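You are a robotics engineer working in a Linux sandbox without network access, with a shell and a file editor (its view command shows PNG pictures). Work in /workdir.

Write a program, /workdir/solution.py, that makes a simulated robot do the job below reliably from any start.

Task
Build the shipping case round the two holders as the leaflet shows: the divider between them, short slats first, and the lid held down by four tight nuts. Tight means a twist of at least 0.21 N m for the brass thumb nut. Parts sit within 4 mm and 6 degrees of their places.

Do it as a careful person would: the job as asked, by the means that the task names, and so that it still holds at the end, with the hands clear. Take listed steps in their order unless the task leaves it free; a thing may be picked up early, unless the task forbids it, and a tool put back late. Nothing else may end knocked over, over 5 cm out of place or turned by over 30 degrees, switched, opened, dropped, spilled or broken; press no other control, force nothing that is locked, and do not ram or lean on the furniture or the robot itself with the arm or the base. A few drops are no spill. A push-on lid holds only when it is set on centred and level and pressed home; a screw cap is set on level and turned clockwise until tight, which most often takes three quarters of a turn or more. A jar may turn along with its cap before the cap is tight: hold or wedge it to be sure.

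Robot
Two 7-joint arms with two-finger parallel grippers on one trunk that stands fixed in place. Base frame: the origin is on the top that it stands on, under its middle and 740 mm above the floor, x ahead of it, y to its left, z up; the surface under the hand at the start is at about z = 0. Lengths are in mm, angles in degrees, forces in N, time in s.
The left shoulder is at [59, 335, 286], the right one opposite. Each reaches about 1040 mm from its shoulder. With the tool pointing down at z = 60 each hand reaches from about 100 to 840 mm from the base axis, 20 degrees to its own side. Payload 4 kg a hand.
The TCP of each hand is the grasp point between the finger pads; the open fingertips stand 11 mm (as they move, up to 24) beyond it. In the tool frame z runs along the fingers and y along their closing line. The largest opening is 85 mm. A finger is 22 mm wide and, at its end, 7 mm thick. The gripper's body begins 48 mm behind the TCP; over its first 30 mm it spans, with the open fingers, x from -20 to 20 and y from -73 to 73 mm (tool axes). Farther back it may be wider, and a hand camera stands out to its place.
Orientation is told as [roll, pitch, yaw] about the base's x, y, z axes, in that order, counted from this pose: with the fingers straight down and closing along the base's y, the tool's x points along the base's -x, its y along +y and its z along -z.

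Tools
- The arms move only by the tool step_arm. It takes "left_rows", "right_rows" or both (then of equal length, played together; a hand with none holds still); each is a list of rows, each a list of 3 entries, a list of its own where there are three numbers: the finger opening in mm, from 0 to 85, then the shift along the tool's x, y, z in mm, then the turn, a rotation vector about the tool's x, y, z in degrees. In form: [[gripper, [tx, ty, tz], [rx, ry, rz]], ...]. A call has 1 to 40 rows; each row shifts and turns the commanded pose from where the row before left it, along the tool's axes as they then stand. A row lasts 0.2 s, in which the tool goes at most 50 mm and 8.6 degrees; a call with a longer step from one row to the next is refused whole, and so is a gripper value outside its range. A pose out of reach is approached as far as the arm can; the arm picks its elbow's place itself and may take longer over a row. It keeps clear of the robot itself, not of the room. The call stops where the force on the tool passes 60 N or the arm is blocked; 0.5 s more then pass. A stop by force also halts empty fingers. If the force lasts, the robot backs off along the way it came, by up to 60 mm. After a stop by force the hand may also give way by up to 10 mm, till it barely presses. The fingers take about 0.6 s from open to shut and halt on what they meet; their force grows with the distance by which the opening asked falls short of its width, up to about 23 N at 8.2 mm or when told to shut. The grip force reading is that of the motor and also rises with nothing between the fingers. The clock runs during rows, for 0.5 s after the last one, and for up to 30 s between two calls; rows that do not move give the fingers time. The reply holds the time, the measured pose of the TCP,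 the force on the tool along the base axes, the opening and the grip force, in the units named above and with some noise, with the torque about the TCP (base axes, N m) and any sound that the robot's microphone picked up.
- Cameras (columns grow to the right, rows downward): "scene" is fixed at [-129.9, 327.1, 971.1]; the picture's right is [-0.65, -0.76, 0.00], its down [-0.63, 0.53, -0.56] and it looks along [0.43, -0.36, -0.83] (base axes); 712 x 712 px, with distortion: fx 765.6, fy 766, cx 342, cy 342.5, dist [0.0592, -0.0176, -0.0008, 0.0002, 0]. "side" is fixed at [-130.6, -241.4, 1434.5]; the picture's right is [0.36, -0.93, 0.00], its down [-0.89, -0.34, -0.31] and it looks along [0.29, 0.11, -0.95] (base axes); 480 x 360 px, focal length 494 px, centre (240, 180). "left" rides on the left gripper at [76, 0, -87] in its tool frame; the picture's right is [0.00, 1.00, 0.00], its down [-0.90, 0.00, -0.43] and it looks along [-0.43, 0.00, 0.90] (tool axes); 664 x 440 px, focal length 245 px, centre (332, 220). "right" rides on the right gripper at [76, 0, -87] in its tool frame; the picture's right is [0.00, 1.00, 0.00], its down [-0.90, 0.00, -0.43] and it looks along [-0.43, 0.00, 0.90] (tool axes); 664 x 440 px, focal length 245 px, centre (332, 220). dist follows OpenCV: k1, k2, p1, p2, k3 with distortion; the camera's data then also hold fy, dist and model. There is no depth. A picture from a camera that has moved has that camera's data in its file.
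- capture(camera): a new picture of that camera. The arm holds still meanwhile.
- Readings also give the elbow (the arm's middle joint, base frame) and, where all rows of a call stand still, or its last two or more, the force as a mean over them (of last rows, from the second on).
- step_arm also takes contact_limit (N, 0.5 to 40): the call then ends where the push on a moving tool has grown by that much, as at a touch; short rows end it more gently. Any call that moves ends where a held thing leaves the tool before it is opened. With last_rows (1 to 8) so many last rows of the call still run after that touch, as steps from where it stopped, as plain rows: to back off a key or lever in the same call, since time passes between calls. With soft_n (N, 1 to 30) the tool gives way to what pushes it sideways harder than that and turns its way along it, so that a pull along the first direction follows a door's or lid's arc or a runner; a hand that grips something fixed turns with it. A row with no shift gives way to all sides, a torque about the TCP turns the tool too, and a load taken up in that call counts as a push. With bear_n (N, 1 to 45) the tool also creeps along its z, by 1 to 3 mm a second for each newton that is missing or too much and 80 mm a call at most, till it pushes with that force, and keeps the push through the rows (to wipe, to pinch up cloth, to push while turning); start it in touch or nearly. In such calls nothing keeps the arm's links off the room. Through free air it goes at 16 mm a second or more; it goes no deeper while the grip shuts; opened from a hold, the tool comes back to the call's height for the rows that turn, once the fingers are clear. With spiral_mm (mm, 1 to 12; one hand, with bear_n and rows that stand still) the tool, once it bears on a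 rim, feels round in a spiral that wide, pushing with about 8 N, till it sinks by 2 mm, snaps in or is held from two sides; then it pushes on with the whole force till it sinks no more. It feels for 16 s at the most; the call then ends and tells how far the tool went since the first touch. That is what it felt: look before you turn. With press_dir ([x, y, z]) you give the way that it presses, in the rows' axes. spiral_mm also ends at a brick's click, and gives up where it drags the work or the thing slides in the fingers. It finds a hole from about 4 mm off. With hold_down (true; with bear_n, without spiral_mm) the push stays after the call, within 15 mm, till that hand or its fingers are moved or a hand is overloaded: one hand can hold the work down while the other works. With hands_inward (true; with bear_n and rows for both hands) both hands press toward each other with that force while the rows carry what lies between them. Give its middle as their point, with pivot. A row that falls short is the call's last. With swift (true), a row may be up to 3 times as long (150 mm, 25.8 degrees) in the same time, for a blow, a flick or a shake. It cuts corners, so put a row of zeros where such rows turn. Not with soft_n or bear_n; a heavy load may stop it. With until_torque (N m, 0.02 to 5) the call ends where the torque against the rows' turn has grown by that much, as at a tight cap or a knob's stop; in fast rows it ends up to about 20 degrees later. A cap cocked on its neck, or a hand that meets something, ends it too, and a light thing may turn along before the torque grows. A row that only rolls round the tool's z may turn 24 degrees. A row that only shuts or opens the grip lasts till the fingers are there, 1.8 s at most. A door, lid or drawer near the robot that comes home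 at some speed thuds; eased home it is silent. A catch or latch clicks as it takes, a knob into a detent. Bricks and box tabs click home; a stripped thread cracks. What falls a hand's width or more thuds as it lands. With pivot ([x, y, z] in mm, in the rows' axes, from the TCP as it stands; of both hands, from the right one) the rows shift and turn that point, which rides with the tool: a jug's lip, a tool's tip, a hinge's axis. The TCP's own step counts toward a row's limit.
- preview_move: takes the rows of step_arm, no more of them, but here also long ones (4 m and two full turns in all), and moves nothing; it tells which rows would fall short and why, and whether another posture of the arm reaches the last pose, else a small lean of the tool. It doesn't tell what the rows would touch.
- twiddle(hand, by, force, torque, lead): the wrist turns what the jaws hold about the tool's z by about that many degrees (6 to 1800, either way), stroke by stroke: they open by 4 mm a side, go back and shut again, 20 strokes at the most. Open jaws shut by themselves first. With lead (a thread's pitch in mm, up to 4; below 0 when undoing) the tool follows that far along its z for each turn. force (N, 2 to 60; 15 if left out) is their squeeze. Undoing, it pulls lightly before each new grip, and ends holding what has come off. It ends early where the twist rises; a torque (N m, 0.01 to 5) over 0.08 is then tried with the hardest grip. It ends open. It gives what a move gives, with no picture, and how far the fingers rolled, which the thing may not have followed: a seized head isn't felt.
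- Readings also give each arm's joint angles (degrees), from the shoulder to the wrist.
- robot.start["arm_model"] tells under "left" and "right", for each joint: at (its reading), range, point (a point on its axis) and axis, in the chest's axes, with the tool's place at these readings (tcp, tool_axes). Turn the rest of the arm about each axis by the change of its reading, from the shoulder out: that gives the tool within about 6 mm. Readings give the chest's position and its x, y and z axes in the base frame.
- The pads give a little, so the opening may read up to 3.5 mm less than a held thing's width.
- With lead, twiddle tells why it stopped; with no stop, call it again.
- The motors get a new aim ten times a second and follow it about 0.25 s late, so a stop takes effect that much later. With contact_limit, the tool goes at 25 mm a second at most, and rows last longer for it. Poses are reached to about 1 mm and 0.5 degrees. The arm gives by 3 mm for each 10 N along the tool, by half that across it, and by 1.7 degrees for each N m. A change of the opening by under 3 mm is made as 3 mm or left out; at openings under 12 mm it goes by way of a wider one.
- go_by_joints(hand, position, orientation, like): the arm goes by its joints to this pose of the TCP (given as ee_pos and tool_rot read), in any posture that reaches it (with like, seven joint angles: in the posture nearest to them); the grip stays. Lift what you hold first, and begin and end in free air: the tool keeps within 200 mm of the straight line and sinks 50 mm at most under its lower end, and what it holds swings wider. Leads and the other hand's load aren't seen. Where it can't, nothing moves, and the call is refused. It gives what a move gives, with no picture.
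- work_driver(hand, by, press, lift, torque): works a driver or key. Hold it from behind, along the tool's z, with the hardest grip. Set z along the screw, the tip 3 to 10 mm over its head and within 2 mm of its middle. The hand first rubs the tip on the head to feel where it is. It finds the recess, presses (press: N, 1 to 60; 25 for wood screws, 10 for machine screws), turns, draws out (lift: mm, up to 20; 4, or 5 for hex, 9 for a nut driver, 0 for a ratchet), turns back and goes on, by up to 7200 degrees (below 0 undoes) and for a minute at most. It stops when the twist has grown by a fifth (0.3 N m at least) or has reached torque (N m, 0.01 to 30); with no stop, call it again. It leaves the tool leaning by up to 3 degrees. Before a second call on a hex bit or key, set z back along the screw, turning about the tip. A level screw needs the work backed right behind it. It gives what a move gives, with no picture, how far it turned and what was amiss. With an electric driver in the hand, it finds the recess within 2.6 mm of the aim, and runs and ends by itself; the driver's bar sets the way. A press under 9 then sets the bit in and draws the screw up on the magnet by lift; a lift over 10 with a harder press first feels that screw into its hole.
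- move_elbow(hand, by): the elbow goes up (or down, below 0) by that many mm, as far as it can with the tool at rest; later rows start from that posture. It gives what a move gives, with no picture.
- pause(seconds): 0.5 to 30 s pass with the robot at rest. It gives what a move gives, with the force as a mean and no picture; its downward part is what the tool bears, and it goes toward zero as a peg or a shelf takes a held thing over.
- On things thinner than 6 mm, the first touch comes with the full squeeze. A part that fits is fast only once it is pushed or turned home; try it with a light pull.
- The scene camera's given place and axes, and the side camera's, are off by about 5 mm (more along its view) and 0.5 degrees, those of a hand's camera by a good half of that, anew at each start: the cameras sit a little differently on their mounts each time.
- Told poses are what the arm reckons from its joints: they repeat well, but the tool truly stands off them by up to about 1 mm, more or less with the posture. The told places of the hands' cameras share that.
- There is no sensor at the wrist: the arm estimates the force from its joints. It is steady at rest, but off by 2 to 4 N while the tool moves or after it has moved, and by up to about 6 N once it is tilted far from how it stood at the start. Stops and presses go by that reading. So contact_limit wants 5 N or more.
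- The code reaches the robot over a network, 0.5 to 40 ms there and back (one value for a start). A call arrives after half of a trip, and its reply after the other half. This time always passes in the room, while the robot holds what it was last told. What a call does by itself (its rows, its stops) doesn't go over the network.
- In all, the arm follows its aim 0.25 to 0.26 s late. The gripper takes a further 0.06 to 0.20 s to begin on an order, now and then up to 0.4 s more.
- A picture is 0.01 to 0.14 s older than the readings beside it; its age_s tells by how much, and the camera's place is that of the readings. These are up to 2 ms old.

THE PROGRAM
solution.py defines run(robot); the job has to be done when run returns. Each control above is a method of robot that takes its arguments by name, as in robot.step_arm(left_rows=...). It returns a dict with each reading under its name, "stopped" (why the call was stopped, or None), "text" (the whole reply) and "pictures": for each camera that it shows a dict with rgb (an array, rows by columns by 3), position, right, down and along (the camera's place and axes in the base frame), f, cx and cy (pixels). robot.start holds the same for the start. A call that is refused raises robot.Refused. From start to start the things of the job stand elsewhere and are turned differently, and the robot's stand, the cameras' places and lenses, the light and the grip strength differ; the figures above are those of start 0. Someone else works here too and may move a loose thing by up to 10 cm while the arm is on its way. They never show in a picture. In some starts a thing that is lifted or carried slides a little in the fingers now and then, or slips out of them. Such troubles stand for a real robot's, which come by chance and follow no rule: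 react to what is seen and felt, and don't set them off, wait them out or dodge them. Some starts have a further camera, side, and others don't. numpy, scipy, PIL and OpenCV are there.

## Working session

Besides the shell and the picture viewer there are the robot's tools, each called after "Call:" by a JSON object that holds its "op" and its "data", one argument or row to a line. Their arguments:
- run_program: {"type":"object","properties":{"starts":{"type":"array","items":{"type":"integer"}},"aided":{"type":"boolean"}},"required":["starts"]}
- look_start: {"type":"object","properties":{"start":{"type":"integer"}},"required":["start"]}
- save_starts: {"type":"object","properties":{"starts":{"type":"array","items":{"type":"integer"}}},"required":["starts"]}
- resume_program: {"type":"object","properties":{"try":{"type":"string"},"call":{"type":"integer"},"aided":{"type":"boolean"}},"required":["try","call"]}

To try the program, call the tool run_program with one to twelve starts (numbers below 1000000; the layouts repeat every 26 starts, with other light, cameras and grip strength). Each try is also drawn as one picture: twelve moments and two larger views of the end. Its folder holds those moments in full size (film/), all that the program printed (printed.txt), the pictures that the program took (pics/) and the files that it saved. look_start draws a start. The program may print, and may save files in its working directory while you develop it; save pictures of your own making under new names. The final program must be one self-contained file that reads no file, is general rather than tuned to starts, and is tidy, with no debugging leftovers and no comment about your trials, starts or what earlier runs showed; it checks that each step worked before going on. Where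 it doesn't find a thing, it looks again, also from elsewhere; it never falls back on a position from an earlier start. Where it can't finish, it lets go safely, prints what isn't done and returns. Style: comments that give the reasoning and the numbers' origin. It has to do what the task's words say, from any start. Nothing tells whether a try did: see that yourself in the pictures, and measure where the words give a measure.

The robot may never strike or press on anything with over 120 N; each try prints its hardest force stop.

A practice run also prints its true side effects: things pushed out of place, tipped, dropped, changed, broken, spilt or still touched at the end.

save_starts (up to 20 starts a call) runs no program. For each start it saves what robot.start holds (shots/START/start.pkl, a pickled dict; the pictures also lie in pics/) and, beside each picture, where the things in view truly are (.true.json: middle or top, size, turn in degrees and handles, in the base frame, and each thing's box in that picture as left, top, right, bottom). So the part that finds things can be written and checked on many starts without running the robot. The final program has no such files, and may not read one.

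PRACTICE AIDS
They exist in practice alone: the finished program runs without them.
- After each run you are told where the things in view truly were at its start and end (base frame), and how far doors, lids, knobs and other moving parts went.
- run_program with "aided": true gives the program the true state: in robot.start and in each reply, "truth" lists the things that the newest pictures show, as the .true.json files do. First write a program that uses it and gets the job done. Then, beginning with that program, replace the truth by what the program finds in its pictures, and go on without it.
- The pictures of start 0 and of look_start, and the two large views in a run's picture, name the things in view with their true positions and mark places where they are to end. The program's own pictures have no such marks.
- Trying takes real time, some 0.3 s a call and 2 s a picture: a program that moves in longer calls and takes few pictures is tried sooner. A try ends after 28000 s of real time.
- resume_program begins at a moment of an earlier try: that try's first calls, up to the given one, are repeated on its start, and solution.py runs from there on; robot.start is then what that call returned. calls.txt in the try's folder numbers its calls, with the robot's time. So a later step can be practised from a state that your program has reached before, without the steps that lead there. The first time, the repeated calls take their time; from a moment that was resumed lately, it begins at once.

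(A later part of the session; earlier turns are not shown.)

```bash
cd /workdir && cat dev/p1_geometry.py
```

```text
"""Builds the shipping case: divider, two holders, twelve slats, lid and four thumb nuts.

All seeing is done with the hand cameras. Their mounts are calibrated first; after that every
part is found by laying its known edges over the pictures, on the table before it is gripped
and again in the fingers before it is set down. Lengths are in mm, angles in degrees; a pose
is a 4 x 4 matrix.
"""
import copy
import functools
import itertools

import cv2
import numpy as np
from scipy import ndimage
from scipy.spatial.transform import Rotation

# Sizes of the parts, triangulated from close pictures. The case's frame lies on the table
# under the middle of its floor, with x along the short side and y along the long one.
ROD_X, ROD_Y, ROD_TOP, ROD_RADIUS = 62.0, 103.0, 199.0, 4.0
PLATE_X, PLATE_Y = 77.0, 118.0          # half sizes of the floor and of the lid
FLOOR_TOP, RAIL_TOP, BLOCK_TOP = 12.0, 34.0, 36.0
SLAT_WIDTH, SLAT_HEIGHT, HOLE_RADIUS = 18.0, 27.0, 5.1
LID_THICKNESS, HANDLE_TOP = 8.0, 34.0
LID_SEAT = FLOOR_TOP + 6 * SLAT_HEIGHT
NUT_RADIUS, NUT_HEIGHT, THREAD_PITCH = 13.0, 15.0, 1.25
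NUT_SEAT = LID_SEAT + LID_THICKNESS
HOLDER_Y = 47.0                         # middles of the blocks that the holders go over
HOLDER_HEIGHT, HOLDER_TAPER = 158.0, 3.8
DIVIDER_HEIGHT, STAND_BOTTOM = 140.0, 6.0
RODS = [np.array([sx * ROD_X, sy * ROD_Y]) for sy in (-1, 1) for sx in (1, -1)]

X, Y, Z = np.eye(3)


# ---------------------------------------------------------------- poses and solids

def pose(x=0.0, y=0.0, z=0.0, roll=0.0, pitch=0.0, yaw=0.0):
    out = np.eye(4)
    out[:3, :3] = Rotation.from_euler("xyz", [roll, pitch, yaw], degrees=True).as_matrix()
    out[:3, 3] = x, y, z
    return out


def twist(step):
    """The pose of a shift and a rotation vector."""
    out = pose(*step[:3])
    out[:3, :3] = Rotation.from_rotvec(step[3:], degrees=True).as_matrix()
    return out


def untwist(frame):
    return np.r_[frame[:3, 3], Rotation.from_matrix(frame[:3, :3]).as_rotvec(degrees=True)]


def angles(frame):
    """Roll, pitch and yaw of a pose."""
    return Rotation.from_matrix(frame[:3, :3]).as_euler("xyz", degrees=True)


def shifted(frame, shift):
    """The pose moved along the base's axes."""
    return pose(*shift) @ frame


def inverse(frame):
    return np.linalg.inv(frame)


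def carry(frame, points):
    return np.asarray(points, float) @ frame[:3, :3].T + frame[:3, 3]


def unit(vectors):
    vectors = np.asarray(vectors, float)
    return vectors / (np.linalg.norm(vectors, axis=-1, keepdims=True) + 1e-12)


def apart(a, b):
    """Level distance between two poses."""
    return float(np.linalg.norm(a[:2, 3] - b[:2, 3]))


def box(xs, ys, zs, frame=np.eye(4)):
    """A solid: six planes (n, d), with n.p + d < 0 inside."""
    planes = [np.r_[sign * axis, -sign * bound]
              for axis, span in zip((X, Y, Z), (xs, ys, zs))
              for sign, bound in ((-1, min(span)), (1, max(span)))]
    return np.array(planes) @ inverse(frame)


def moved(solids, frame):
    return np.reshape(solids, (-1, 6, 4)) @ inverse(frame)


def clearance(points, solids):
    """How far the points stay outside the solids (never more than the true distance)."""
    if len(solids) == 0:
        return np.inf
    depth = solids[:, :, :3] @ np.reshape(points, (-1, 3)).T + solids[:, :, 3:]
    return float(depth.max(axis=1).min())


def hidden(points, eye, solids, margin=1.0):
    """For each point: does the sight line from the eye pass through a solid before it?"""
    if len(solids) == 0:
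        return np.zeros(len(points), bool)
    at_eye = (solids[:, :, :3] @ eye + solids[:, :, 3] - margin)[:, :, None]
    slope = solids[:, :, :3] @ (points - eye).T
    cut = -at_eye / np.where(np.abs(slope) < 1e-9, 1e-9, slope)
    enter = np.where(slope < 0, cut, 0.0).max(axis=1)
    leave = np.where(slope >= 0, cut, np.inf).min(axis=1)
    before = 1.0 - 4.0 / np.linalg.norm(points - eye, axis=1)
    return (enter < np.minimum(leave, before)).any(axis=0)


# ---------------------------------------------------------------- the gripper's shape

def finger_joint(opening):
    """(y, z) in the tool frame of the pin that carries a finger. It swings on a 57.5 mm link,
    which gives the stated 11 to 24 mm by which the tips stand beyond the TCP."""
    y = 7.5 + opening / 2
    return y, -77.5 + np.sqrt(57.5 ** 2 - (y - 13.2) ** 2)


def tip_reach(opening):
    return finger_joint(opening)[1] + 44.5


def gripper_pieces(opening):
    """The gripper as boxes (x span, y span, z span, frame) in the tool frame."""
    y, z = finger_joint(opening)
    crank = np.radians(33.3) - np.arcsin((y - 13.2) / 57.5)
    elbow = (30.6 + 31.7 * np.cos(crank), -83.5 + 31.7 * np.sin(crank))
    links = [((13.2, -77.5), (y, z), 19.5, 6.0), (elbow, (y + 18, z - 6.5), 13.5, 6.0),
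             ((y + 18, z - 6.5), (y, z), 11.0, 6.0), ((y + 3, z), (y - 2, z + 26), 11.0, 5.0)]
    pieces = []
    for side in (pose(), pose(yaw=180)):
        pieces.append(((-11, 11), (opening / 2, opening / 2 + 7), (z + 5, z + 44.5), side))
        for (y0, z0), (y1, z1), half_x, half in links:
            along = pose(0, y0, z0, roll=np.degrees(np.arctan2(y0 - y1, z1 - z0)))
            length = np.hypot(y1 - y0, z1 - z0)
            pieces.append(((-half_x, half_x), (-half, half), (-half, length + 2), side @ along))
    pieces.append(((-38, 38), (-38, 38), (-150, -64), pose()))      # the palm
    return pieces


@functools.cache
def gripper_solids(opening):
    return np.array([box(*piece) for piece in gripper_pieces(opening)])


@functools.cache
def gripper_points(opening):
    """Points on the gripper, its camera and the wrist, for testing how near they come to things."""
    pieces = gripper_pieces(opening) + [((58, 96), (-22, 22), (-115, -78), pose()),
                                        ((-48, 85), (-48, 48), (-260, -135), pose())]
    clouds = []
    for *spans, frame in pieces:
        ticks = [np.linspace(a, b, int(np.clip(abs(b - a) // 9 + 2, 2, 6))) for a, b in spans]
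        clouds.append(carry(frame, list(itertools.product(*ticks))))
    return np.vstack(clouds)


# ---------------------------------------------------------------- the parts' shapes

def edge(a, b, faces, count=None, drop=(0, 0, 0), radius=0.0):
    """Sample points of a straight edge, as rows of: point, direction, the normals of the two
    faces that meet there, the way across the second face, and a radius for the flank of a rod."""
    a, b = np.array(a, float), np.array(b, float)
    length = np.linalg.norm(b - a)
    count = count or int(np.clip(length // 6, 2, 30))
    inset = min(0.3, 3.0 / length)
    return [np.r_[a + (b - a) * t, unit(b - a), faces[0], faces[1], drop, radius]
            for t in np.linspace(inset, 1 - inset, count)]


def ring(x, y, z, radius, count=16):
    """The rim of a hole, or of a disc, in a face that looks up."""
    turns = np.linspace(0, 2 * np.pi, count, endpoint=False)
    return [np.r_[x + radius * c, y + radius * s, z, -s, c, 0, Z, Z, 0, 0, 0, 0]
            for c, s in zip(np.cos(turns), np.sin(turns))]


def top_face(xs, ys, z, height, ends=None):
    """The four upper edges of a block."""
    down = (0, 0, -height)
    rows = []
    for x, out in zip(sorted(xs), (-X, X)):
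        rows += edge((x, ys[0], z), (x, ys[1], z), (Z, out), ends, down)
    for y, out in zip(sorted(ys), (-Y, Y)):
        rows += edge((xs[0], y, z), (xs[1], y, z), (Z, out), None, down)
    return rows


class Shape:
    """A kind of part. Its origin is the middle of its underside and the fingers close along its y.

    groups: sets of edges, each of which has to show; solids: the room it fills; inner: points on
    its material; feet: the points that have to find their seat; width: what the fingers span;
    rest: the origin's height on the table; period: the turn after which it looks the same."""

    def __init__(self, name, groups, solids=(), inner=(), feet=(), width=0.0, rest=0.0, period=180):
        self.name, self.width, self.rest, self.period = name, width, rest, period
        self.edges = np.array([np.r_[row, k] for k, rows in enumerate(groups) for row in rows])
        self.solids, self.inner, self.feet = np.array(solids), np.array(inner, float), np.array(feet, float)


def slat_shape(name, span):
    """The holes lie at x = +-span, 15 mm from the ends."""
    xs, ys, top = (-span - 15, span + 15), (-SLAT_WIDTH / 2, SLAT_WIDTH / 2), SLAT_HEIGHT
    groups = [top_face(xs, ys, top, top, ends=4), ring(span, 0, top, HOLE_RADIUS), ring(-span, 0, top, HOLE_RADIUS)]
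    return Shape(name, groups, [box(xs, ys, (0, top))], [(x, 0, top) for x in np.linspace(12 - span, span - 12, 9)],
                 [(span, 0, 0), (-span, 0, 0)], SLAT_WIDTH)


def lid_shape():
    """The long side and the handle run along x."""
    xs, ys, top = (-PLATE_Y, PLATE_Y), (-PLATE_X, PLATE_X), LID_THICKNESS
    groups = [top_face(xs, ys, top, top), [row for y, x in RODS for row in ring(x, y, top, HOLE_RADIUS, 20)]]
    solids = [box(xs, ys, (0, top)), box((-50, 50), (-9, 9), (top, HANDLE_TOP))]
    return Shape("lid", groups, solids, [(x, y, top) for x in (-85, 85) for y in (-66, 0, 66)],
                 [(x, y, 0) for y, x in RODS], 18.0)


def case_shape():
    floor, rods = top_face((-PLATE_X, PLATE_X), (-PLATE_Y, PLATE_Y), FLOOR_TOP, FLOOR_TOP), []
    solids = [box((-PLATE_X, PLATE_X), (-PLATE_Y, PLATE_Y), (0, FLOOR_TOP))]
    for y in (-12.0, -5.8, 5.8, 12.0):      # the rails beside the divider's slot
        floor += edge((-40, y, RAIL_TOP), (40, y, RAIL_TOP), (Z, Z), 8)
    for x, y in RODS:
        for side in (-1, 1):
            rods += edge((x, y, 30), (x, y, ROD_TOP - 2), (Z, Z), 32, radius=side * ROD_RADIUS)
        solids.append(box((x - 4, x + 4), (y - 4, y + 4), (0, ROD_TOP)))
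    return Shape("case", [floor, rods], solids, [(x, y, FLOOR_TOP) for x in (-55, 55) for y in (-70, 0, 70)])


def holder_shape():
    """An open tube of four 7 mm boards with scalloped tops; it widens upward. The wide boards face y."""
    def on_wide(x, z, depth=0.0):
        return x, 29.9 + 0.065 * z - depth, z

    def on_narrow(y, z, depth=0.0):
        return 33.4 + 0.0886 * z - depth, y, z

    wide_top = [(-47.7, 157.7), (-41.5, 157.7), (-26.9, 144.6), (26.9, 144.6), (41.5, 157.7), (47.7, 157.7)]
    narrow_top = [(-28.4, 156.5), (-17.3, 146.5), (17.3, 146.5), (28.4, 156.5)]
    groups, solids, inner = [], [], []
    for turn in (pose(), pose(yaw=180)):
        wide, narrow, end = carry(turn, unit([(0, 1, -0.065), (1, 0, -0.089), (-1, 0, -0.081)]))
        lines = [([on_board(*point, depth) for point in top], (Z, Z))
                 for on_board, top in ((on_wide, wide_top), (on_narrow, narrow_top)) for depth in (0, 6.8)]
        lines += [([on_wide(-35, 0), on_wide(*wide_top[0])], (wide, end)),
                  ([on_wide(35, 0), on_wide(*wide_top[-1])], (wide, narrow)),
                  ([on_wide(-35, 0), on_wide(35, 0)], (wide, wide)),
                  ([on_narrow(-22, 0), on_narrow(22, 0)], (narrow, narrow))]
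        groups.append([row for line, faces in lines for a, b in itertools.pairwise(carry(turn, line))
                       for row in edge(a, b, faces, int(min(np.linalg.norm(b - a) // 5 + 1, 12)))])
        inner += list(carry(turn, [on_wide(x, 144.6, 3.4) for x in (-20, 20)] + [on_narrow(y, 146.5, 3.4) for y in (-10, 10)]))
        for low, high, half in ((0, 75, 38), (75, 145, 44)):
            solids.append(box((-half, half), (-7, 0), (low, high), turn @ pose(y=29.9, roll=-HOLDER_TAPER)))
            solids.append(box((-7, 0), (6 - half, half - 6), (low, high), turn @ pose(x=33.4, pitch=5)))
        solids += [box((34 * x, 48 * x), (25, 40), (144, HOLDER_HEIGHT), turn) for x in (-1, 1)]
    return Shape("holder", groups, solids, inner, [(x, y, 0) for x in (-27, 27) for y in (-22, 22)], 7.5)


def divider_shape():
    top = DIVIDER_HEIGHT
    edges = top_face((-50, 50), (-3, 3), top, top, ends=2)
    for sx, sy in itertools.product((-1, 1), repeat=2):
        edges += edge((50 * sx, 3 * sy, 30), (50 * sx, 3 * sy, top), (sx * X, sy * Y), 10)
    return Shape("divider", [edges], [box((-50, 50), (-3, 3), (0, top))],
                 [(x, 0, z) for x in (-42, 0, 42) for z in (60, 100, top)],
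                 [(-40, 0, 0), (40, 0, 0)], 6.0, rest=STAND_BOTTOM)


def nut_shape():
    groups = [ring(0, 0, NUT_HEIGHT, NUT_RADIUS, 32), ring(0, 0, NUT_HEIGHT, 3.8, 16)]
    return Shape("nut", groups, [box((-12, 12), (-12, 12), (0, NUT_HEIGHT))],
                 [row[:3] for row in ring(0, 0, NUT_HEIGHT, 8.5, 6)], [(0, 0, 0)], 2 * NUT_RADIUS, period=0)


SHORT, LONG = slat_shape("short slat", ROD_X), slat_shape("long slat", ROD_Y)
LID, CASE, HOLDER, DIVIDER, NUT = lid_shape(), case_shape(), holder_shape(), divider_shape(), nut_shape()


class Part:
    """A shape at a pose; support is the share of its edges that the pictures bore out."""

    def __init__(self, shape, frame, support=1.0):
        self.shape, self.pose, self.support = shape, frame, support

    def solids(self):
        return moved(self.shape.solids, self.pose)


def joined(*solids):
    return np.concatenate([np.zeros((0, 6, 4))] + [np.reshape(some, (-1, 6, 4)) for some in solids])


def solids_of(parts):
    return joined(*(part.solids() for part in parts))
```

```bash
cd /workdir && cat dev/p2_vision.py
```

```text
# ---------------------------------------------------------------- seeing

def sample(image, pixels):
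    """The image at fractional pixel places."""
    flat = np.reshape(pixels, (-1, pixels.shape[-2], 2)).astype(np.float32)
    out = cv2.remap(image, flat, None, cv2.INTER_LINEAR, borderMode=cv2.BORDER_REPLICATE)
    return out.reshape(pixels.shape[:-1] + image.shape[2:])


def edge_field(image, blur):
    """Edges as double-angle vectors of length 0 to 1. Summed along a line's normal they
    reward an edge that runs with the line and punish one that crosses it."""
    gx, gy = (cv2.Sobel(image, cv2.CV_32F, *order, scale=1 / 8) for order in ((1, 0), (0, 1)))
    xx, yy, xy = (gx * gx).sum(2), (gy * gy).sum(2), (gx * gy).sum(2)
    field = np.dstack([xx - yy, 2 * xy]) / (xx + yy + 9.0 ** 2)[..., None]    # grain stays under 9 a pixel
    return cv2.GaussianBlur(field, (0, 0), blur)


def camera_pose(picture):
    frame = pose(*picture["position"])
    frame[:3, :3] = Rotation.from_matrix(np.array([picture[key] for key in ("right", "down", "along")]).T).as_matrix()
    return frame


class View:
    """A hand camera's picture. holder is the camera's told pose on the tool, mount the correction
    to that, and load the solids of what the fingers hold, in the tool frame."""

    def __init__(self, picture, holder, mount, opening, load=()):
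        self.image = cv2.GaussianBlur(np.asarray(picture["rgb"], np.float32), (0, 0), 0.5)
        self.focal = picture["f"]
        self.centre = np.array([picture["cx"], picture["cy"]]) - 0.5
        self.told = camera_pose(picture)
        self.camera, self.tool = self.told @ twist(mount), self.told @ inverse(holder)
        self.opening, self.load = opening, load
        # Wood and brass are redder than the green mat, whose own tint depends on the camera.
        red, green = self.image[..., 0], self.image[..., 1]
        warmth = (red - green) / (red + green + 20)
        self.warmth = warmth - np.percentile(warmth[:240][green[:240] > 40], 12)

    @property
    def eye(self):
        return self.camera[:3, 3]

    def from_tool(self, tool):
        """The same camera with the tool at another pose."""
        view = copy.copy(self)
        view.camera, view.tool = tool @ inverse(self.tool) @ self.camera, tool
        return view

    def in_hand(self):
        """The view counted from the tool, for looking at what rides in the fingers."""
        view = self.from_tool(pose())
        view.load = ()
        return view

    def depth(self, points):
        return (points - self.eye) @ self.camera[:3, 2]

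    def project(self, points):
        local = (points - self.eye) @ self.camera[:3, :3]
        return local[..., :2] / np.maximum(local[..., 2:], 1.0) * self.focal + self.centre

    def within(self, pixels, border=4):
        height, width = self.image.shape[:2]
        return ((pixels >= border) & (pixels < (width - border, height - border))).all(axis=-1)

    def sees(self, points, solids=()):
        blocks = joined(moved(joined(gripper_solids(round(self.opening)), self.load), self.tool), solids)
        return self.within(self.project(points)) & (self.depth(points) > 20) & ~hidden(points, self.eye, blocks)

    def free_pixels(self):
        """1 where the picture isn't covered by the gripper."""
        free = np.ones(self.image.shape[:2], np.float32)
        for *spans, frame in gripper_pieces(self.opening):
            corners = carry(frame, list(itertools.product(*spans)))
            corners[:, 2] = np.maximum(corners[:, 2], -85)      # the rest is behind the camera
            hull = cv2.convexHull(self.project(carry(self.tool, corners)).astype(np.int32))
            cv2.fillConvexPoly(free, hull, 0)
        return cv2.erode(free, np.ones((9, 9), np.uint8))

    def plane(self, xs, ys, z):
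        """Pixels of a level grid of points."""
        grid = np.stack(np.broadcast_arrays(xs[None, :], ys[:, None], z), axis=-1)
        return self.project(grid)


def trace(view, edges, frame):
    """Where a part's edge samples lie, in space and in the picture, and their normals there."""
    points, along = carry(frame, edges[:, :3]), edges[:, 3:6] @ frame[:3, :3].T
    points = points + edges[:, 15:16] * unit(np.cross(along, view.eye - points))
    pixels = view.project(points)
    normals = unit(view.project(points + 0.1 * along) - pixels)[:, ::-1] * (1, -1)
    return points, pixels, normals


def usable_edges(view, edges, frame, solids):
    """The samples that this view shows, without those whose side face is seen so nearly
    edge-on that its two edges blur into one."""
    points, pixels, normals = trace(view, edges, frame)
    sight = unit(view.eye - points) @ frame[:3, :3]
    first, second = (edges[:, 6:9] * sight).sum(1), (edges[:, 9:12] * sight).sum(1)
    flank = np.abs(((view.project(points + edges[:, 12:15] @ frame[:3, :3].T) - pixels) * normals).sum(1))
    blurred = (second > 0) & (flank > 0.4) & (flank < 3.0)
    facing = (first > 0.06) | (second > 0.06) | (edges[:, 15] != 0)
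    return edges[facing & ~blurred & view.sees(points, solids)]


def find_steps(view, pixels, normals, reach):
    """Along each normal, the offset of the best colour step within reach, and its steepness."""
    ticks = np.arange(-reach - 2.5, reach + 2.51, 0.25)
    line = pixels[:, None] + normals[:, None] * ticks[:, None]
    along = (normals[:, ::-1] * (1, -1))[:, None]
    profile = sum(sample(view.image, line + k * along) for k in (-0.8, 0, 0.8)) / 3

    def steepness(values):
        return 4 * np.linalg.norm(ndimage.gaussian_filter1d(values, 1.5, axis=1, order=1), axis=2)

    slope = steepness(profile)
    peaks = (slope == ndimage.maximum_filter1d(slope, 5, axis=1)) & (np.abs(ticks) <= reach + 0.5)
    merit = np.sqrt(slope) * peaks / (1 + 0.5 * (ticks / reach) ** 2)
    best, rows = merit.argmax(1), np.arange(len(pixels))
    # The lens blurs light, not grey levels: only with the gamma undone is the step's middle
    # where the edge is.
    slope_of_light = steepness((profile / 255) ** 2.2) * (np.abs(ticks - ticks[best, None]) <= 1.75)
    weight = np.maximum(slope_of_light - 0.6 * slope_of_light.max(1, keepdims=True), 0) + 1e-12
    return (weight * ticks).sum(1) / weight.sum(1), slope[rows, best] * (merit[rows, best] > 0)


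LYING = (10, 10, 1.0, 0.3, 0.3, 6)      # how far a fit may move a part that rests on something level


def fit(shape, guess, views, freedom=LYING, solids=(), reaches=(4, 2.5, 1.5, 1.5)):
    """Moves the shape from the guess until its edges lie on the pictures' edges."""
    step, stiffness = np.zeros(6), np.diag(1 / np.array(freedom, float) ** 2)
    edges = [usable_edges(view, shape.edges, guess, solids) for view in views]
    pairs = [(view, rows) for view, rows in zip(views, edges) if len(rows)]
    if sum(map(len, edges)) < 12:
        return Part(shape, guess, 0.0)
    for reach in reaches:
        frame, slopes, offsets, strengths, slack = guess @ twist(step), [], [], [], []
        for view, rows in pairs:
            points, pixels, normals = trace(view, rows, frame)
            offset, strength = find_steps(view, pixels, normals, reach)
            outward = (normals * (pixels - view.centre)).sum(1, keepdims=True)
            by_shift = np.hstack([normals * view.focal, -outward]) @ view.camera[:3, :3].T
            by_shift /= view.depth(points)[:, None]
            by_turn = np.radians(np.cross(points - frame[:3, 3], by_shift))
            slopes.append(np.hstack([by_shift @ guess[:3, :3], by_turn @ guess[:3, :3]]))
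            offsets.append(offset)
            strengths.append(strength)
            slack.append(0.55 + 0.2 * view.focal / view.depth(points))      # the shapes are good to 0.2 mm
        slopes, offsets, found = np.vstack(slopes), np.hstack(offsets), np.hstack(strengths) > 5
        change = np.zeros(6)
        for scale in (reach, reach / 2, reach / 4, reach / 4):
            weight = found / (1 + ((offsets - slopes @ change) / scale) ** 2) ** 2 / 0.7 ** 2
            change = np.linalg.solve(slopes.T * weight @ slopes + stiffness,
                                     slopes.T * weight @ offsets - stiffness @ step)
        step = step + change
    agrees, groups = found & (np.abs(offsets - slopes @ change) < np.hstack(slack)), np.vstack(edges)[:, 16]
    support = min([agrees.mean()] + [agrees[groups == k].mean() + 0.3 for k in set(groups) if np.sum(groups == k) > 5])
    return Part(shape, guess @ twist(step), float(support))


def woodenness(part, views, solids=()):
    """The share of the part's inner points that don't show the mat's colour."""
    points, votes = carry(part.pose, part.shape.inner), []
    for view in views:
        pixels = view.project(points)
        bright = sample(view.image, pixels).min(axis=1) > 215       # a glint has no colour
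        votes += list(((sample(view.warmth, pixels) > 0.045) | bright)[view.sees(points, solids)])
    return float(np.mean(votes)) if votes else 0.0


def level_template(shape, yaw):
    """The shape's level edges, turned: their places, their heights in steps of 4 mm below the
    topmost one, and their normals as double-angle vectors."""
    rows = shape.edges[(np.abs(shape.edges[:, 5]) < 0.8) & (shape.edges[:, 2] > 1)]
    turn = pose(z=shape.rest, yaw=yaw)
    points, along = carry(turn, rows[:, :3]), rows[:, 3:6] @ turn[:3, :3].T
    double = 2 * np.arctan2(along[:, 0], -along[:, 1])
    top = points[:, 2].max()
    heights = np.round(top - 4 * np.round((top - points[:, 2]) / 4 - 1e-6), 1)
    return points[:, :2], heights, np.c_[np.cos(double), np.sin(double)].astype(np.float32)


def candidates(shape, views, region, count):
    """Rough poses of a shape that rests on the table in region = (x0, x1, y0, y1). The pictures
    are laid onto the planes of its edges, where only edges at that height agree between them."""
    cell = 2.0 if shape.period else 1.0
    places, heights, _ = level_template(shape, 0)
    extent = np.linalg.norm(places, axis=1).max()
    pad = int(extent / cell) + 2
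    xs, ys = (np.arange(a - pad * cell, b + pad * cell, cell) for a, b in (region[:2], region[2:]))
    fields = {z: np.zeros((len(ys), len(xs), 3), np.float32) for z in set(heights)}
    for view in views:
        free = view.free_pixels()
        for z, total in fields.items():
            pixels = view.plane(xs, ys, z)
            seen = cv2.erode(sample(free, pixels) * view.within(pixels), np.ones((5, 5), np.uint8))
            total += np.dstack([edge_field(sample(view.image, pixels), 0.9) * seen[..., None], seen])
    fields = {z: [total[..., k] / np.maximum(total[..., 2], 1) for k in (0, 1)] for z, total in fields.items()}
    best = np.full((len(ys) - 2 * pad, len(xs) - 2 * pad), -1.0, np.float32)
    best_yaw = np.zeros_like(best)
    for yaw in np.arange(0, shape.period or 1, np.degrees(1.8 * cell / extent)):
        score = np.zeros_like(best)
        places, heights, normals = level_template(shape, yaw)
        for (i, j), z, normal in zip(np.round(places / cell).astype(int) + pad, heights, normals):
            for field, weight in zip(fields[z], normal):
                score += weight * field[j:j + best.shape[0], i:i + best.shape[1]]
        score /= len(places)
        best_yaw[score > best] = yaw
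        best = np.maximum(best, score)
    rows, columns = np.nonzero((best == ndimage.maximum_filter(best, 7)) & (best > 0.1))
    order = np.argsort(-best[rows, columns])[:count]
    return [pose(xs[columns[k] + pad], ys[rows[k] + pad], shape.rest, yaw=best_yaw[rows[k], columns[k]])
            for k in order]


def detect(shape, views, region, count, solids=(), least=0.6):
    """Up to count parts of this shape that rest on the table in the region, the clearest first."""
    fits = [fit(shape, guess, views, solids=solids) for guess in candidates(shape, views, region, 2 * count + 5)]
    parts = []
    for part in sorted(fits, key=lambda part: -part.support):
        inner = carry(part.pose, shape.inner)
        if (part.support >= least and woodenness(part, views, solids) > 0.75
                and clearance(inner, solids_of(parts)) > 5):
            parts.append(part)
    return parts[:count]


def holes_in(view, z):
    """Middles of the dark round holes in the faces that lie z above the table."""
    xs, ys = np.arange(60.0, 560), np.arange(-700.0, 700)
    pixels = view.plane(xs, ys, z)
    sharp = np.linalg.norm(np.gradient(pixels, axis=1), axis=2) > 0.45      # a hole spans 4 pixels or more
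    red = sample(view.image[..., 0], pixels)
    radius = np.hypot(*np.mgrid[-8:9, -8:9])
    core = cv2.filter2D(red, -1, (radius < 3.3) / np.sum(radius < 3.3))
    collar = cv2.erode(cv2.GaussianBlur(red, (0, 0), 0.8), ((radius > 6.6) & (radius < 7.6)).astype(np.uint8))
    contrast = (collar - core) / (collar + 20) * (sharp & view.within(pixels, 12))
    hole = Shape("hole", [ring(0, 0, 0, HOLE_RADIUS, 24)])
    fits = [fit(hole, pose(xs[i], ys[j], z), [view], (5, 5, 0.01, 0.01, 0.01, 0.01), reaches=(2, 1.5))
            for j, i in zip(*np.nonzero((contrast == ndimage.maximum_filter(contrast, 11)) & (contrast > 0.25)))]
    return [part.pose[:3, 3] for part in fits if part.support > 0.85]


def calibrate(views):
    """The correction of a hand camera's told pose that makes the slats' and the lid's holes
    stand still from view to view. Also gives how many sightings agree with it."""
    sightings = [(k, place) for k, view in enumerate(views) for place in holes_in(view, SLAT_HEIGHT)]
    holes, used = [], set()
    for _, place in sightings:          # no two holes are nearer than 30 mm to each other
        near = [n for n, (_, other) in enumerate(sightings) if n not in used and np.linalg.norm(other - place) < 17]
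        if len({sightings[n][0] for n in near}) == len(near) >= 3:
            used.update(near)
            holes.append([sightings[n] for n in near])
    if len(holes) < 4:
        return np.zeros(6), 0
    which = np.array([(n, k) for n, seen in enumerate(holes) for k, _ in seen])
    pixels = np.array([views[k].project(place) for seen in holes for k, place in seen])
    told = np.array([view.told for view in views])
    # The unknowns are the mount's shift and turn and the holes' places, each with a prior.
    prior = np.r_[np.zeros(6), np.ravel([seen[0][1] for seen in holes])]
    spread = np.r_[5, 5, 8, 0.5, 0.5, 0.5, np.full(3 * len(holes), 50.0)]

    def errors(values):
        cameras = inverse(told @ twist(values[:6]))[which[:, 1]]
        local = np.einsum("nij,nj->ni", cameras[:, :3, :3], values[6:].reshape(-1, 3)[which[:, 0]]) + cameras[:, :3, 3]
        return np.r_[np.ravel(local[:, :2] / local[:, 2:] * views[0].focal + views[0].centre - pixels),
                     0.3 * (values - prior) / spread]

    values = prior.copy()
    for scales in ((10, 5, 2, 1), (3, 1.5, 0.8, 0.8)):
        for scale in scales:
            error = errors(values)
            slopes = np.array([(errors(values + 1e-3 * axis) - error) / 1e-3 for axis in np.eye(len(values))]).T
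            weight = 1 / (1 + (error / scale) ** 2)
            weight[pixels.size:] = 1
            values -= np.linalg.solve(slopes.T * weight @ slopes, slopes.T * weight @ error)
        # Now it is plain which holes are the lid's. Their known heights fix the mount along its view.
        prior[8::3] = np.where(values[8::3] > (SLAT_HEIGHT + LID_THICKNESS) / 2, SLAT_HEIGHT, LID_THICKNESS)
        spread[8::3] = 0.2
    return values[:6], int(np.sum(np.abs(errors(values)[:pixels.size]).reshape(-1, 2).max(axis=1) < 0.8))
```

```bash
cd /workdir && cat dev/p3_arm.py
```

```text
# ---------------------------------------------------------------- moving

DOWN = pose(pitch=180)                  # the tool's axes at roll, pitch and yaw zero
UPPER_ARM, FOREARM, WRIST = 421.0, 314.0, 310.0     # from the arm model; the last one ends at the TCP
TRAVEL_Z = ROD_TOP + 18                 # nothing on the table is taller than the rods
TOUCH = 8                               # N; the force reading is off by up to 4 N in motion


class Trouble(Exception):
    """A step didn't go as planned. It may be tried again after a new look."""


class Arm:
    """One hand: where it is, what it holds, and how to move it and look with it."""

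    def __init__(self, robot, name):
        self.robot, self.name, self.side = robot, name, 1 if name == "left" else -1
        start = robot.start
        self.shoulder = np.add(start["chest position"], start["arm_model"][name]["point"][1])
        self.read(start)
        self.grip = float(np.clip(self.opening, 0, 85))
        self.holder = inverse(self.tool) @ camera_pose(start["pictures"][name])
        self.mount, self.calibrated = np.zeros(6), False
        self.load = None                # the part in the fingers, with its pose in the tool frame

    def read(self, reply):
        self.tool = pose(*reply[self.name + "_ee_pos"], *reply[self.name + "_tool_rot"]) @ DOWN
        self.opening, self.joints = reply[self.name + "_grip_width"], reply[self.name + "_joint angles"]
        return reply

    def look(self):
        picture = self.robot.capture(camera=self.name)["pictures"][self.name]
        return View(picture, self.holder, self.mount, self.opening, self.load.solids() if self.load else ())

    def middle_yaw(self, tool):
        """The middle of the last joint's range lies 140 degrees round from the arm's own direction."""
        x, y, _ = carry(tool, -WRIST * Z) - self.shoulder
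        return np.degrees(np.arctan2(y, x)) + 140 * self.side

    def yaw(self, tool):
        """The tool's yaw, counted within that range, so that no move winds past the joint's stop."""
        middle = self.middle_yaw(tool)
        return middle + (angles(tool @ DOWN)[2] - middle + 180) % 360 - 180

    def strain(self, tool):
        """How near the pose is to the joints' limits; it is in reach below 1. The elbow's range
        keeps the wrist 243 to 734 mm from the shoulder, and the wrist bends by up to 117 degrees."""
        line = carry(tool, -WRIST * Z) - self.shoulder
        length, out = np.linalg.norm(line), unit(line)
        cosine = np.clip((FOREARM ** 2 + length ** 2 - UPPER_ARM ** 2) / (2 * FOREARM * length), -1, 1)
        forearm = out * cosine - unit(Z - out[2] * out) * np.sqrt(1 - cosine ** 2)
        bend = np.degrees(np.arccos(forearm @ tool[:3, 2]))
        return max(abs(length - 488) / 236, bend / 112, abs(self.yaw(tool) - self.middle_yaw(tool)) / 176)

    def between(self, start, end, shares):
        """Poses on the way from start to end. Seen from above it is the wrist that goes straight, not
        the fingers: turning a leaning tool about its fingers would swing the wrist over the shoulder."""
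        a, b = (np.r_[carry(tool, -WRIST * Z)[:2], tool[2, 3], angles(tool @ DOWN)[:2], self.yaw(tool)]
                for tool in (start, end))
        tools = [pose(*(a + share * (b - a))) @ DOWN for share in shares]
        return [shifted(tool, WRIST * tool[:3, 2] * (1, 1, 0)) for tool in tools]

    def rows(self, targets, step):
        """Rows to the targets, with a half step at each end for a gentle start and stop. They are
        counted from the measured pose, so the joints' lag never adds up from move to move."""
        rows, at = [], self.tool
        for target in targets:
            pieces = np.array([untwist(inverse(a) @ b) for a, b in itertools.pairwise(self.between(at, target, np.arange(9) / 8))])
            count = int(np.ceil(8 * (np.linalg.norm(pieces.reshape(8, 2, 3), axis=2) / (step, 8.2)).max()))
            shares = [1] if count < 2 else np.minimum((np.arange(count + 1) + 0.5) / count, 1)
            for after in self.between(at, target, shares):
                row = untwist(inverse(at) @ after)
                rows.append([self.grip, row[:3].tolist(), row[3:].tolist()])
                at = after
        return rows

    def play(self, rows, **options):
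        """Plays the rows; gives the reason if they were stopped."""
        for first in range(0, len(rows), 40):
            stopped = self.read(self.robot.step_arm(**{self.name + "_rows": rows[first:first + 40]}, **options))["stopped"]
            if self.load and self.opening < self.load.shape.width - 4:
                name, self.load = self.load.shape.name, None
                raise Trouble(f"the {name} slipped out of the fingers")
            if stopped:
                return stopped
        return None

    def reached(self, target):
        miss = untwist(inverse(target) @ self.tool)
        return np.linalg.norm(miss[:3]) < 10 and np.linalg.norm(miss[3:]) < 3

    def move(self, *targets):
        """Through free air."""
        stopped = self.play(self.rows(targets, 47))
        if not stopped and not self.reached(targets[-1]) and self.lowest(self.tool) > TRAVEL_Z - 10:
            self.unwind(self.aloft(targets[-1]))
            stopped = self.play(self.rows(targets[-1:], 47))
        if stopped or not self.reached(targets[-1]):
            raise Trouble(f"the {self.name} hand didn't get where it was sent: {stopped or 'out of reach'}")

    def unwind(self, target):
        """The arm picks its own elbow and can wind its shoulder up to a stop. This takes it to the
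        target in the usual posture, elbow up and outward; such a move may sag by 50 mm."""
        self.play(self.rows([shifted(self.tool, 50 * Z)], 47))
        target = shifted(target, 50 * Z)
        last = 5 - self.side * (self.yaw(target) - self.middle_yaw(target))
        try:
            self.read(self.robot.go_by_joints(hand=self.name, position=target[:3, 3].tolist(),
                                              orientation=angles(target @ DOWN).tolist(),
                                              like=[-50, 35, -65, 95, 25, 80, float(np.clip(last, -165, 165))]))
        except self.robot.Refused:
            pass                        # the caller finds that the hand hasn't arrived

    def feel(self, target, force=TOUCH):
        """Slowly toward the target; True if a touch ended the move."""
        return self.play(self.rows([target], 5), contact_limit=force) is not None

        self.grip = float(opening)
        self.play([[self.grip, [0, 0, 0], [0, 0, 0]]])

    def lowest(self, tool):
        """Height of the lowest point of the fingers and their load."""
        points = gripper_points(round(self.opening))
        if self.load:
            points = np.vstack([points, carry(self.load.pose, self.load.shape.feet)])
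        return carry(tool, points)[:, 2].min()

    def aloft(self, tool):
        """The pose raised until fingers and load clear everything on the table."""
        return shifted(tool, max(TRAVEL_Z - self.lowest(tool), 0) * Z)

    def travel(self, target):
        """Up, across and down to the target."""
        self.move(*(self.aloft(tool) for tool in (self.tool, target) if self.lowest(tool) < TRAVEL_Z - 3), target)

    def park(self):
        """To its own side, clear of where the other hand works."""
        rest = pose(420, 500 * self.side, 300, yaw=40 * self.side) @ DOWN
        if apart(self.tool, rest) > 30:
            self.travel(rest)
        if max(abs(self.joints[0]), abs(self.joints[2])) > 130:
            self.unwind(rest)
```

```bash
cd /workdir && cat dev/p4_job.py
```

```text
# ---------------------------------------------------------------- planning

def pinch(bottom, top, width, tilt):
    """The tool on an upright bar: as deep as 3 mm over its bottom, so that the bar doesn't swing
    in the pads (which are 22 mm wide), and leaning by tilt with the pads centred on the bar."""
    tip = bottom + 3 + 11 * np.sin(np.radians(tilt))
    return pose(-(top - tip) / 2 * np.tan(np.radians(tilt)), 0, tip, pitch=tilt) @ DOWN @ pose(z=-tip_reach(width))


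def grasps(shape):
    """Tool poses in the part's frame, each with a cost. A lean of about 20 degrees lifts the camera
    over the part, and lets the arm fold far enough to reach the table beside its own shoulder."""
    turns = [pose(), pose(yaw=180)]
    if shape is HOLDER:                 # by a wide board, which leans outward
        wall = pose(0, 35.6, 140, roll=-HOLDER_TAPER)
        return [(turn @ wall @ flip @ pose(pitch=tilt) @ DOWN, tilt / 30)
                for turn in turns for flip in turns for tilt in (0, 15)]
    if shape is DIVIDER:
        return [(turn @ pose(z=DIVIDER_HEIGHT - 2) @ DOWN, 0) for turn in turns]
    if shape is NUT:
        return [(pose(yaw=yaw) @ pinch(-0.5, NUT_HEIGHT, shape.width, 0), 0) for yaw in range(0, 360, 20)]
    bottom, top = (LID_THICKNESS, HANDLE_TOP) if shape is LID else (0, SLAT_HEIGHT)
    return [(turn @ pinch(bottom, top, shape.width, tilt), abs(tilt - 20) / 25)
            for turn in turns for tilt in (0, 10, 20, 27, 34)]


class Step:
    """One part to put in. seat is its pose in the case's frame; its underside meets what guides
    it at the height entry, and it is let go at the height release."""

    def __init__(self, shape, seat, entry, release=None):
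        self.shape, self.seat, self.entry = shape, seat, entry
        self.release = seat[2, 3] if release is None else release


def leaflet_steps():
    steps = [Step(DIVIDER, pose(z=FLOOR_TOP), RAIL_TOP)]
    steps += [Step(HOLDER, pose(0, side * HOLDER_Y, FLOOR_TOP), BLOCK_TOP) for side in (1, -1)]
    # No finger fits beside the holders, so a slat is let go just over their rims, once the rods
    # are right through it; they guide it the rest of the way.
    free = HOLDER_HEIGHT + FLOOR_TOP - 1
    for layer in range(3):
        z = FLOOR_TOP + 2 * layer * SLAT_HEIGHT
        steps += [Step(SHORT, pose(0, side * ROD_Y, z), ROD_TOP, free) for side in (1, -1)]
        steps += [Step(LONG, pose(side * ROD_X, 0, z + SLAT_HEIGHT, yaw=90), ROD_TOP, free) for side in (1, -1)]
    steps.append(Step(LID, pose(z=LID_SEAT, yaw=90), ROD_TOP))
    return steps + [Step(NUT, pose(x, y, NUT_SEAT), ROD_TOP) for x, y in RODS]


# x, y, z, pitch and yaw for the left hand, mirrored for the right one. The camera looks on its half
# of the table from all round, which is what shows how it is mounted.
SURVEY = [(400, 470, 270, 25, 10), (500, 400, 320, 15, 70), (420, 430, 290, 0, 150),
          (350, 250, 260, 10, 130), (330, 170, 270, 20, 60), (480, 130, 330, 20, 0)]
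# How far a fit may move a part between the flat pads, if it is held fast and if it has slid
STEADY, SLID = (1.0, 0.7, 0.7, 0.3, 0.3, 0.4), (4, 1.0, 3, 0.3, 4, 0.5)
LEAST = {CASE: 0.5, DIVIDER: 0.6, HOLDER: 0.55, LID: 0.65, SHORT: 0.7, LONG: 0.7, NUT: 0.5}


# ---------------------------------------------------------------- the job

class Job:
    def __init__(self, robot):
        self.arms = [Arm(robot, "right"), Arm(robot, "left")]
        self.steps = leaflet_steps()    # those still to do
        self.case = None
        self.built = []                 # parts in the case, posed in its frame
        self.loose = []                 # parts on the table
        # The arms' columns and the camera mast
        self.fixed = joined(*(box((x - 50, x + 50), (y - 50, y + 50), (0, 340))
                              for x, y, _ in [arm.shoulder for arm in self.arms] + [(0, 0, 0)]))

    # ---- what is where

    def in_case(self):
        return moved(solids_of(self.built), self.case.pose) if self.case else joined()

    def obstacles(self, but=None):
        parts = [part for part in self.loose + [self.case] if part not in (but, None)]
        return joined(solids_of(parts), self.in_case(), self.fixed)

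    def make_way_for(self, arm):
        for other in self.arms:
            if other is not arm:
                other.park()

    def survey(self, arm):
        """Looks over the arm's half of the table and notes afresh what lies there."""
        self.make_way_for(arm)
        arm.grip, views = 85.0, []
        for x, y, z, pitch, yaw in SURVEY:
            arm.travel(pose(x, y * arm.side, z, 0, pitch, yaw * arm.side) @ DOWN)
            views.append(arm.look())
        if not arm.calibrated:
            arm.mount, sightings = calibrate(views)
            if sightings < 25:
                raise Trouble(f"the {arm.name} camera saw too few holes to be calibrated")
            arm.calibrated = True
            for view in views:
                view.camera = view.told @ twist(arm.mount)
        if self.case is None:
            found = detect(CASE, views, (250, 560, -260, 260), 1, least=LEAST[CASE])
            if not found:
                raise Trouble("the case's floor wasn't found")
            self.case = found[0]
            # The leaflet stands behind the case and leans back by 30 degrees.
            x, y = self.case.pose[:2, 3]
            self.fixed = joined(self.fixed, box((0, 5), (-220, 220), (0, 310), pose(x + 97, y, pitch=30)))
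        middle = self.case.pose[1, 3]
        region = (110, 660, *sorted((middle - 110 * arm.side, 690 * arm.side)))
        self.loose = [part for part in self.loose if (part.pose[1, 3] - middle) * arm.side < 0]
        # Nuts are small and hide easily, so they are sought once the table is clear.
        shapes = [NUT] if self.steps[0].shape is NUT else [HOLDER, DIVIDER, LID, LONG, SHORT]
        for shape in shapes:
            count = sum(step.shape is shape for step in self.steps)
            others = [part for part in self.loose if part.shape is not shape]
            solids = joined(solids_of(others), self.in_case(), self.case.solids())
            for part in detect(shape, views, region, count, solids, LEAST[shape]) if count else []:
                self.loose = [old for old in self.loose if old.shape is not shape or apart(old.pose, part.pose) > 12]
                self.loose.append(part)

    def refit(self, part, views):
        """Brings the pose of a part on the table up to date; False if it isn't there."""
        new = fit(part.shape, part.pose, views, solids=self.obstacles(but=part), reaches=(7, 4, 2.5, 1.5, 1.5))
        if new.support < LEAST[part.shape] - 0.1 or woodenness(new, views, self.obstacles(but=part)) < 0.6:
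            return False
        part.pose = new.pose
        return True

    def locate_case(self, views):
        new = fit(CASE, self.case.pose, views, solids=self.in_case(), reaches=(7, 4, 2.5, 1.5, 1.5))
        if new.support < LEAST[CASE] - 0.1:
            raise Trouble("the case isn't where it was")
        self.case = new

    def locate_load(self, arm):
        """Takes a picture and finds how the part now lies in the fingers. One picture tells little
        of its swing between the pads, so it counts as unmoved unless another pose fits clearly better."""
        view = arm.look()
        shape, inside = arm.load.shape, [view.in_hand()]
        best = fit(shape, arm.load.pose, inside, STEADY)
        guesses = [arm.load.pose]
        if best.support < 0.7:
            guesses += [pose(dx, 0, dz + 12, pitch=swing) @ pose(z=-12) @ arm.load.pose
                        for dx, dz, swing in itertools.product((-10, 0, 10), (0, 7), (-16, -8, 0, 8, 16))]
        other = max((fit(shape, guess, inside, SLID, reaches=(10, 7, 4, 2.5, 1.5, 1.5)) for guess in guesses),
                    key=lambda part: part.support)
        if other.support > best.support + 0.08:
            best = other
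        if best.support < 0.35:
            raise Trouble(f"the {shape.name} can't be made out in the fingers")
        arm.load, view.load = best, best.solids()
        return view

    # ---- taking a part from the table

    def tool_at(self, seat, held, height):
        """The tool's pose that has the held part over its seat, with its underside at that height."""
        return self.case.pose @ shifted(seat, (height - seat[2, 3]) * Z) @ inverse(held)

    def seats(self, arm, step, held):
        """The part fits either way round (a nut any way): for each way that the arm can manage in
        this grip, its cost, the tool's yaw and the seat."""
        options = []
        solids = joined(self.in_case(), self.fixed)
        for yaw in range(0, 360, step.shape.period or 20):
            seat = step.seat @ pose(yaw=yaw)
            low, high = (self.tool_at(seat, held, z) for z in (step.release, TRAVEL_Z + 10))
            strain = max(arm.strain(low), arm.strain(high))
            if strain < 1 and clearance(carry(low, gripper_points(round(step.shape.width) + 8)), solids) > 0.5:
                options.append((3 * strain ** 12, arm.yaw(high), seat))
        return options

    @staticmethod
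    def easiest(seats, yaw):
        """Cost and pose of the best of the seats for a tool that comes from this yaw."""
        return min(((cost + abs(there - yaw) / 400, seat) for cost, there, seat in seats),
                   key=lambda option: option[0], default=(np.inf, None))

    def plan(self, step):
        """The arm, part, grasp and finger opening that do the step with most room to spare."""
        plans = []
        for arm in self.arms:
            parts = [part for part in self.loose if part.shape is step.shape
                     and (part.pose[1, 3] - self.case.pose[1, 3]) * arm.side > -110]
            for grasp, cost in grasps(step.shape) if parts and arm.calibrated else []:
                seats = self.seats(arm, step, inverse(grasp))
                for part in parts if seats else []:
                    tool, solids = part.pose @ grasp, self.obstacles(but=part)
                    strain = max(arm.strain(tool), arm.strain(shifted(tool, TRAVEL_Z * Z)))
                    effort = cost + 3 * strain ** 12 + self.easiest(seats, arm.yaw(tool))[0]
                    for spare in (20, 13, 8, 6) if strain < 1 else ():
                        opening = round(step.shape.width) + spare
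                        room = min(clearance(carry(tool, gripper_points(opening)), solids), spare / 2)
                        if room > -2:   # the fingers' tapered backs may nudge a neighbour that little
                            plans.append((effort + 7 / (room + 2.5), arm, part, grasp, opening))
        return min(plans, key=lambda plan: plan[0])[1:] if plans else None

    def pick(self, arm, part, grasp, opening):
        """The part may have been moved since it was last seen, so it is found again from high up,
        from just over it, and once more between the open fingers."""
        def still_there(views):
            if not self.refit(part, views):
                raise Trouble(f"the {part.shape.name} isn't where it was")

        arm.grip = float(opening)
        hover = shifted(part.pose @ grasp, 42 * Z)
        arm.travel(arm.aloft(hover))
        views = [arm.look()]
        still_there(views)
        if arm.tool[2, 3] > hover[2, 3] + 20:
            arm.move(shifted(part.pose @ grasp, 42 * Z))
            views.append(arm.look())
            still_there(views[-1:])
            still_there(views)
        if arm.feel(part.pose @ grasp):
            raise Trouble(f"the fingers met something on the way down to the {part.shape.name}")
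        still_there([arm.look()] + views[-1:])
        if np.linalg.norm((part.pose @ grasp - arm.tool)[:3, 3]) > 1.2:
            arm.feel(part.pose @ grasp)
        arm.set_grip(0)
        if abs(arm.opening - part.shape.width) > 2.5:
            arm.set_grip(opening)
            raise Trouble(f"the fingers didn't close on the {part.shape.name}")
        self.loose.remove(part)
        # Closing has squared the part to the pads; only its place in their plane is as it was.
        x, _, z, _, swing, _ = untwist(inverse(arm.tool) @ part.pose @ grasp)
        arm.load = Part(part.shape, pose(x, 0, z, pitch=swing) @ inverse(grasp))
        arm.move(shifted(arm.tool, 25 * Z), arm.aloft(arm.tool))

    # ---- putting it in

    def vantages(self, arm, view, hover):
        """Poses near hover from which, with that from hover itself, the camera sees all four rods
        past the fingers and their load."""
        rods = carry(self.case.pose, [(x, y, z) for x, y in RODS for z in np.linspace(40, ROD_TOP - 2, 24)])
        corners = carry(arm.load.pose, 1.25 * arm.load.shape.feet)

        def sight(tool):
            there = view.from_tool(tool)
            return (there.sees(rods, self.in_case()) / np.linalg.norm(rods - there.eye, axis=1)).reshape(4, -1).sum(1)

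        tools = [shifted(hover, shift) for shift in itertools.product(*[(-150, -100, -50, 0, 50, 100, 150)] * 2, (15, 70))]
        tools = [tool for tool in tools if arm.strain(tool) < 0.97
                 and clearance(carry(tool, np.vstack([gripper_points(20), corners])), self.fixed) > 30]
        sights, seen, chosen = [sight(tool) for tool in tools], sight(hover), []
        while tools and len(chosen) < 2 and (not chosen or seen.min() < 0.01):
            k = np.argmax([np.sum(np.sqrt(seen + more)) for more in sights])
            chosen.append(tools[k])
            seen = seen + sights[k]
        return sorted(chosen, key=lambda tool: apart(tool, arm.tool))

    def misfit(self, arm, seat):
        """How far the held part's feet are off their places sideways, and their heights."""
        feet = carry(inverse(self.case.pose) @ arm.tool @ arm.load.pose, arm.load.shape.feet)
        return np.linalg.norm((feet - carry(seat, arm.load.shape.feet))[:, :2], axis=1).max(), feet[:, 2]

    def line_up(self, arm, step):
        """Brings the held part to just over where it begins to engage; gives the seat aimed at."""
        view = self.locate_load(arm)
        _, seat = self.easiest(self.seats(arm, step, arm.load.pose), arm.yaw(arm.tool))
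        if seat is None:
            raise Trouble(f"the {step.shape.name} can't be brought to its place in this grip")
        views = []
        for tool in self.vantages(arm, view, self.tool_at(seat, arm.load.pose, TRAVEL_Z)):
            arm.travel(tool)
            views.append(arm.look())
        self.locate_case(views)
        arm.travel(self.tool_at(seat, arm.load.pose, TRAVEL_Z))
        self.locate_case(views + [self.locate_load(arm)])
        if step.entry < ROD_TOP:
            if arm.feel(self.tool_at(seat, arm.load.pose, step.entry + 16)):
                raise Trouble(f"the {step.shape.name} met something on its way down")
            self.locate_load(arm)
        # The joints stick by about 0.6 mm, so the aim is corrected in short moves that all go down.
        for gap in (9, 5, 3, 2):
            arm.feel(self.tool_at(seat, arm.load.pose, step.entry + gap))
            if gap < 9 and self.misfit(arm, seat)[0] < 0.8:
                break
        return seat

    def insert(self, arm, step):
        seat = self.line_up(arm, step)
        drops = step.release > step.seat[2, 3]
        arm.feel(self.tool_at(seat, arm.load.pose, step.release - (0 if drops else 3)))
        self.locate_load(arm)
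        off, heights = self.misfit(arm, seat)
        if off > 4 or heights.max() > step.release + (8 if drops else 4):
            arm.feel(arm.aloft(arm.tool), 2 * TOUCH)
            return False
        arm.load = None
        arm.set_grip(step.shape.width + 8)
        arm.move(arm.aloft(shifted(arm.tool, 30 * Z)))
        check = fit(step.shape, self.case.pose @ step.seat, [arm.look()], (1.5, 1.5, 1, 0.5, 0.5, 1), self.in_case())
        return True

    def do_step(self, step):
        plan = self.plan(step)
        if plan is None:
            raise Trouble(f"no {step.shape.name} to be had")
        arm = plan[0]
        self.make_way_for(arm)
        self.pick(*plan)
        for _ in range(4):
            if self.insert(arm, step):
                self.built.append(Part(step.shape, step.seat))
                self.steps.remove(step)
                return
        raise Trouble("doesn't go in")

    def run(self):
        if self.case is None:
            for arm in self.arms:
                self.survey(arm)
        while self.steps and self.steps[0].shape is not NUT:
            self.do_step(self.steps[0])


def run(robot):
    Job(robot).run()
```

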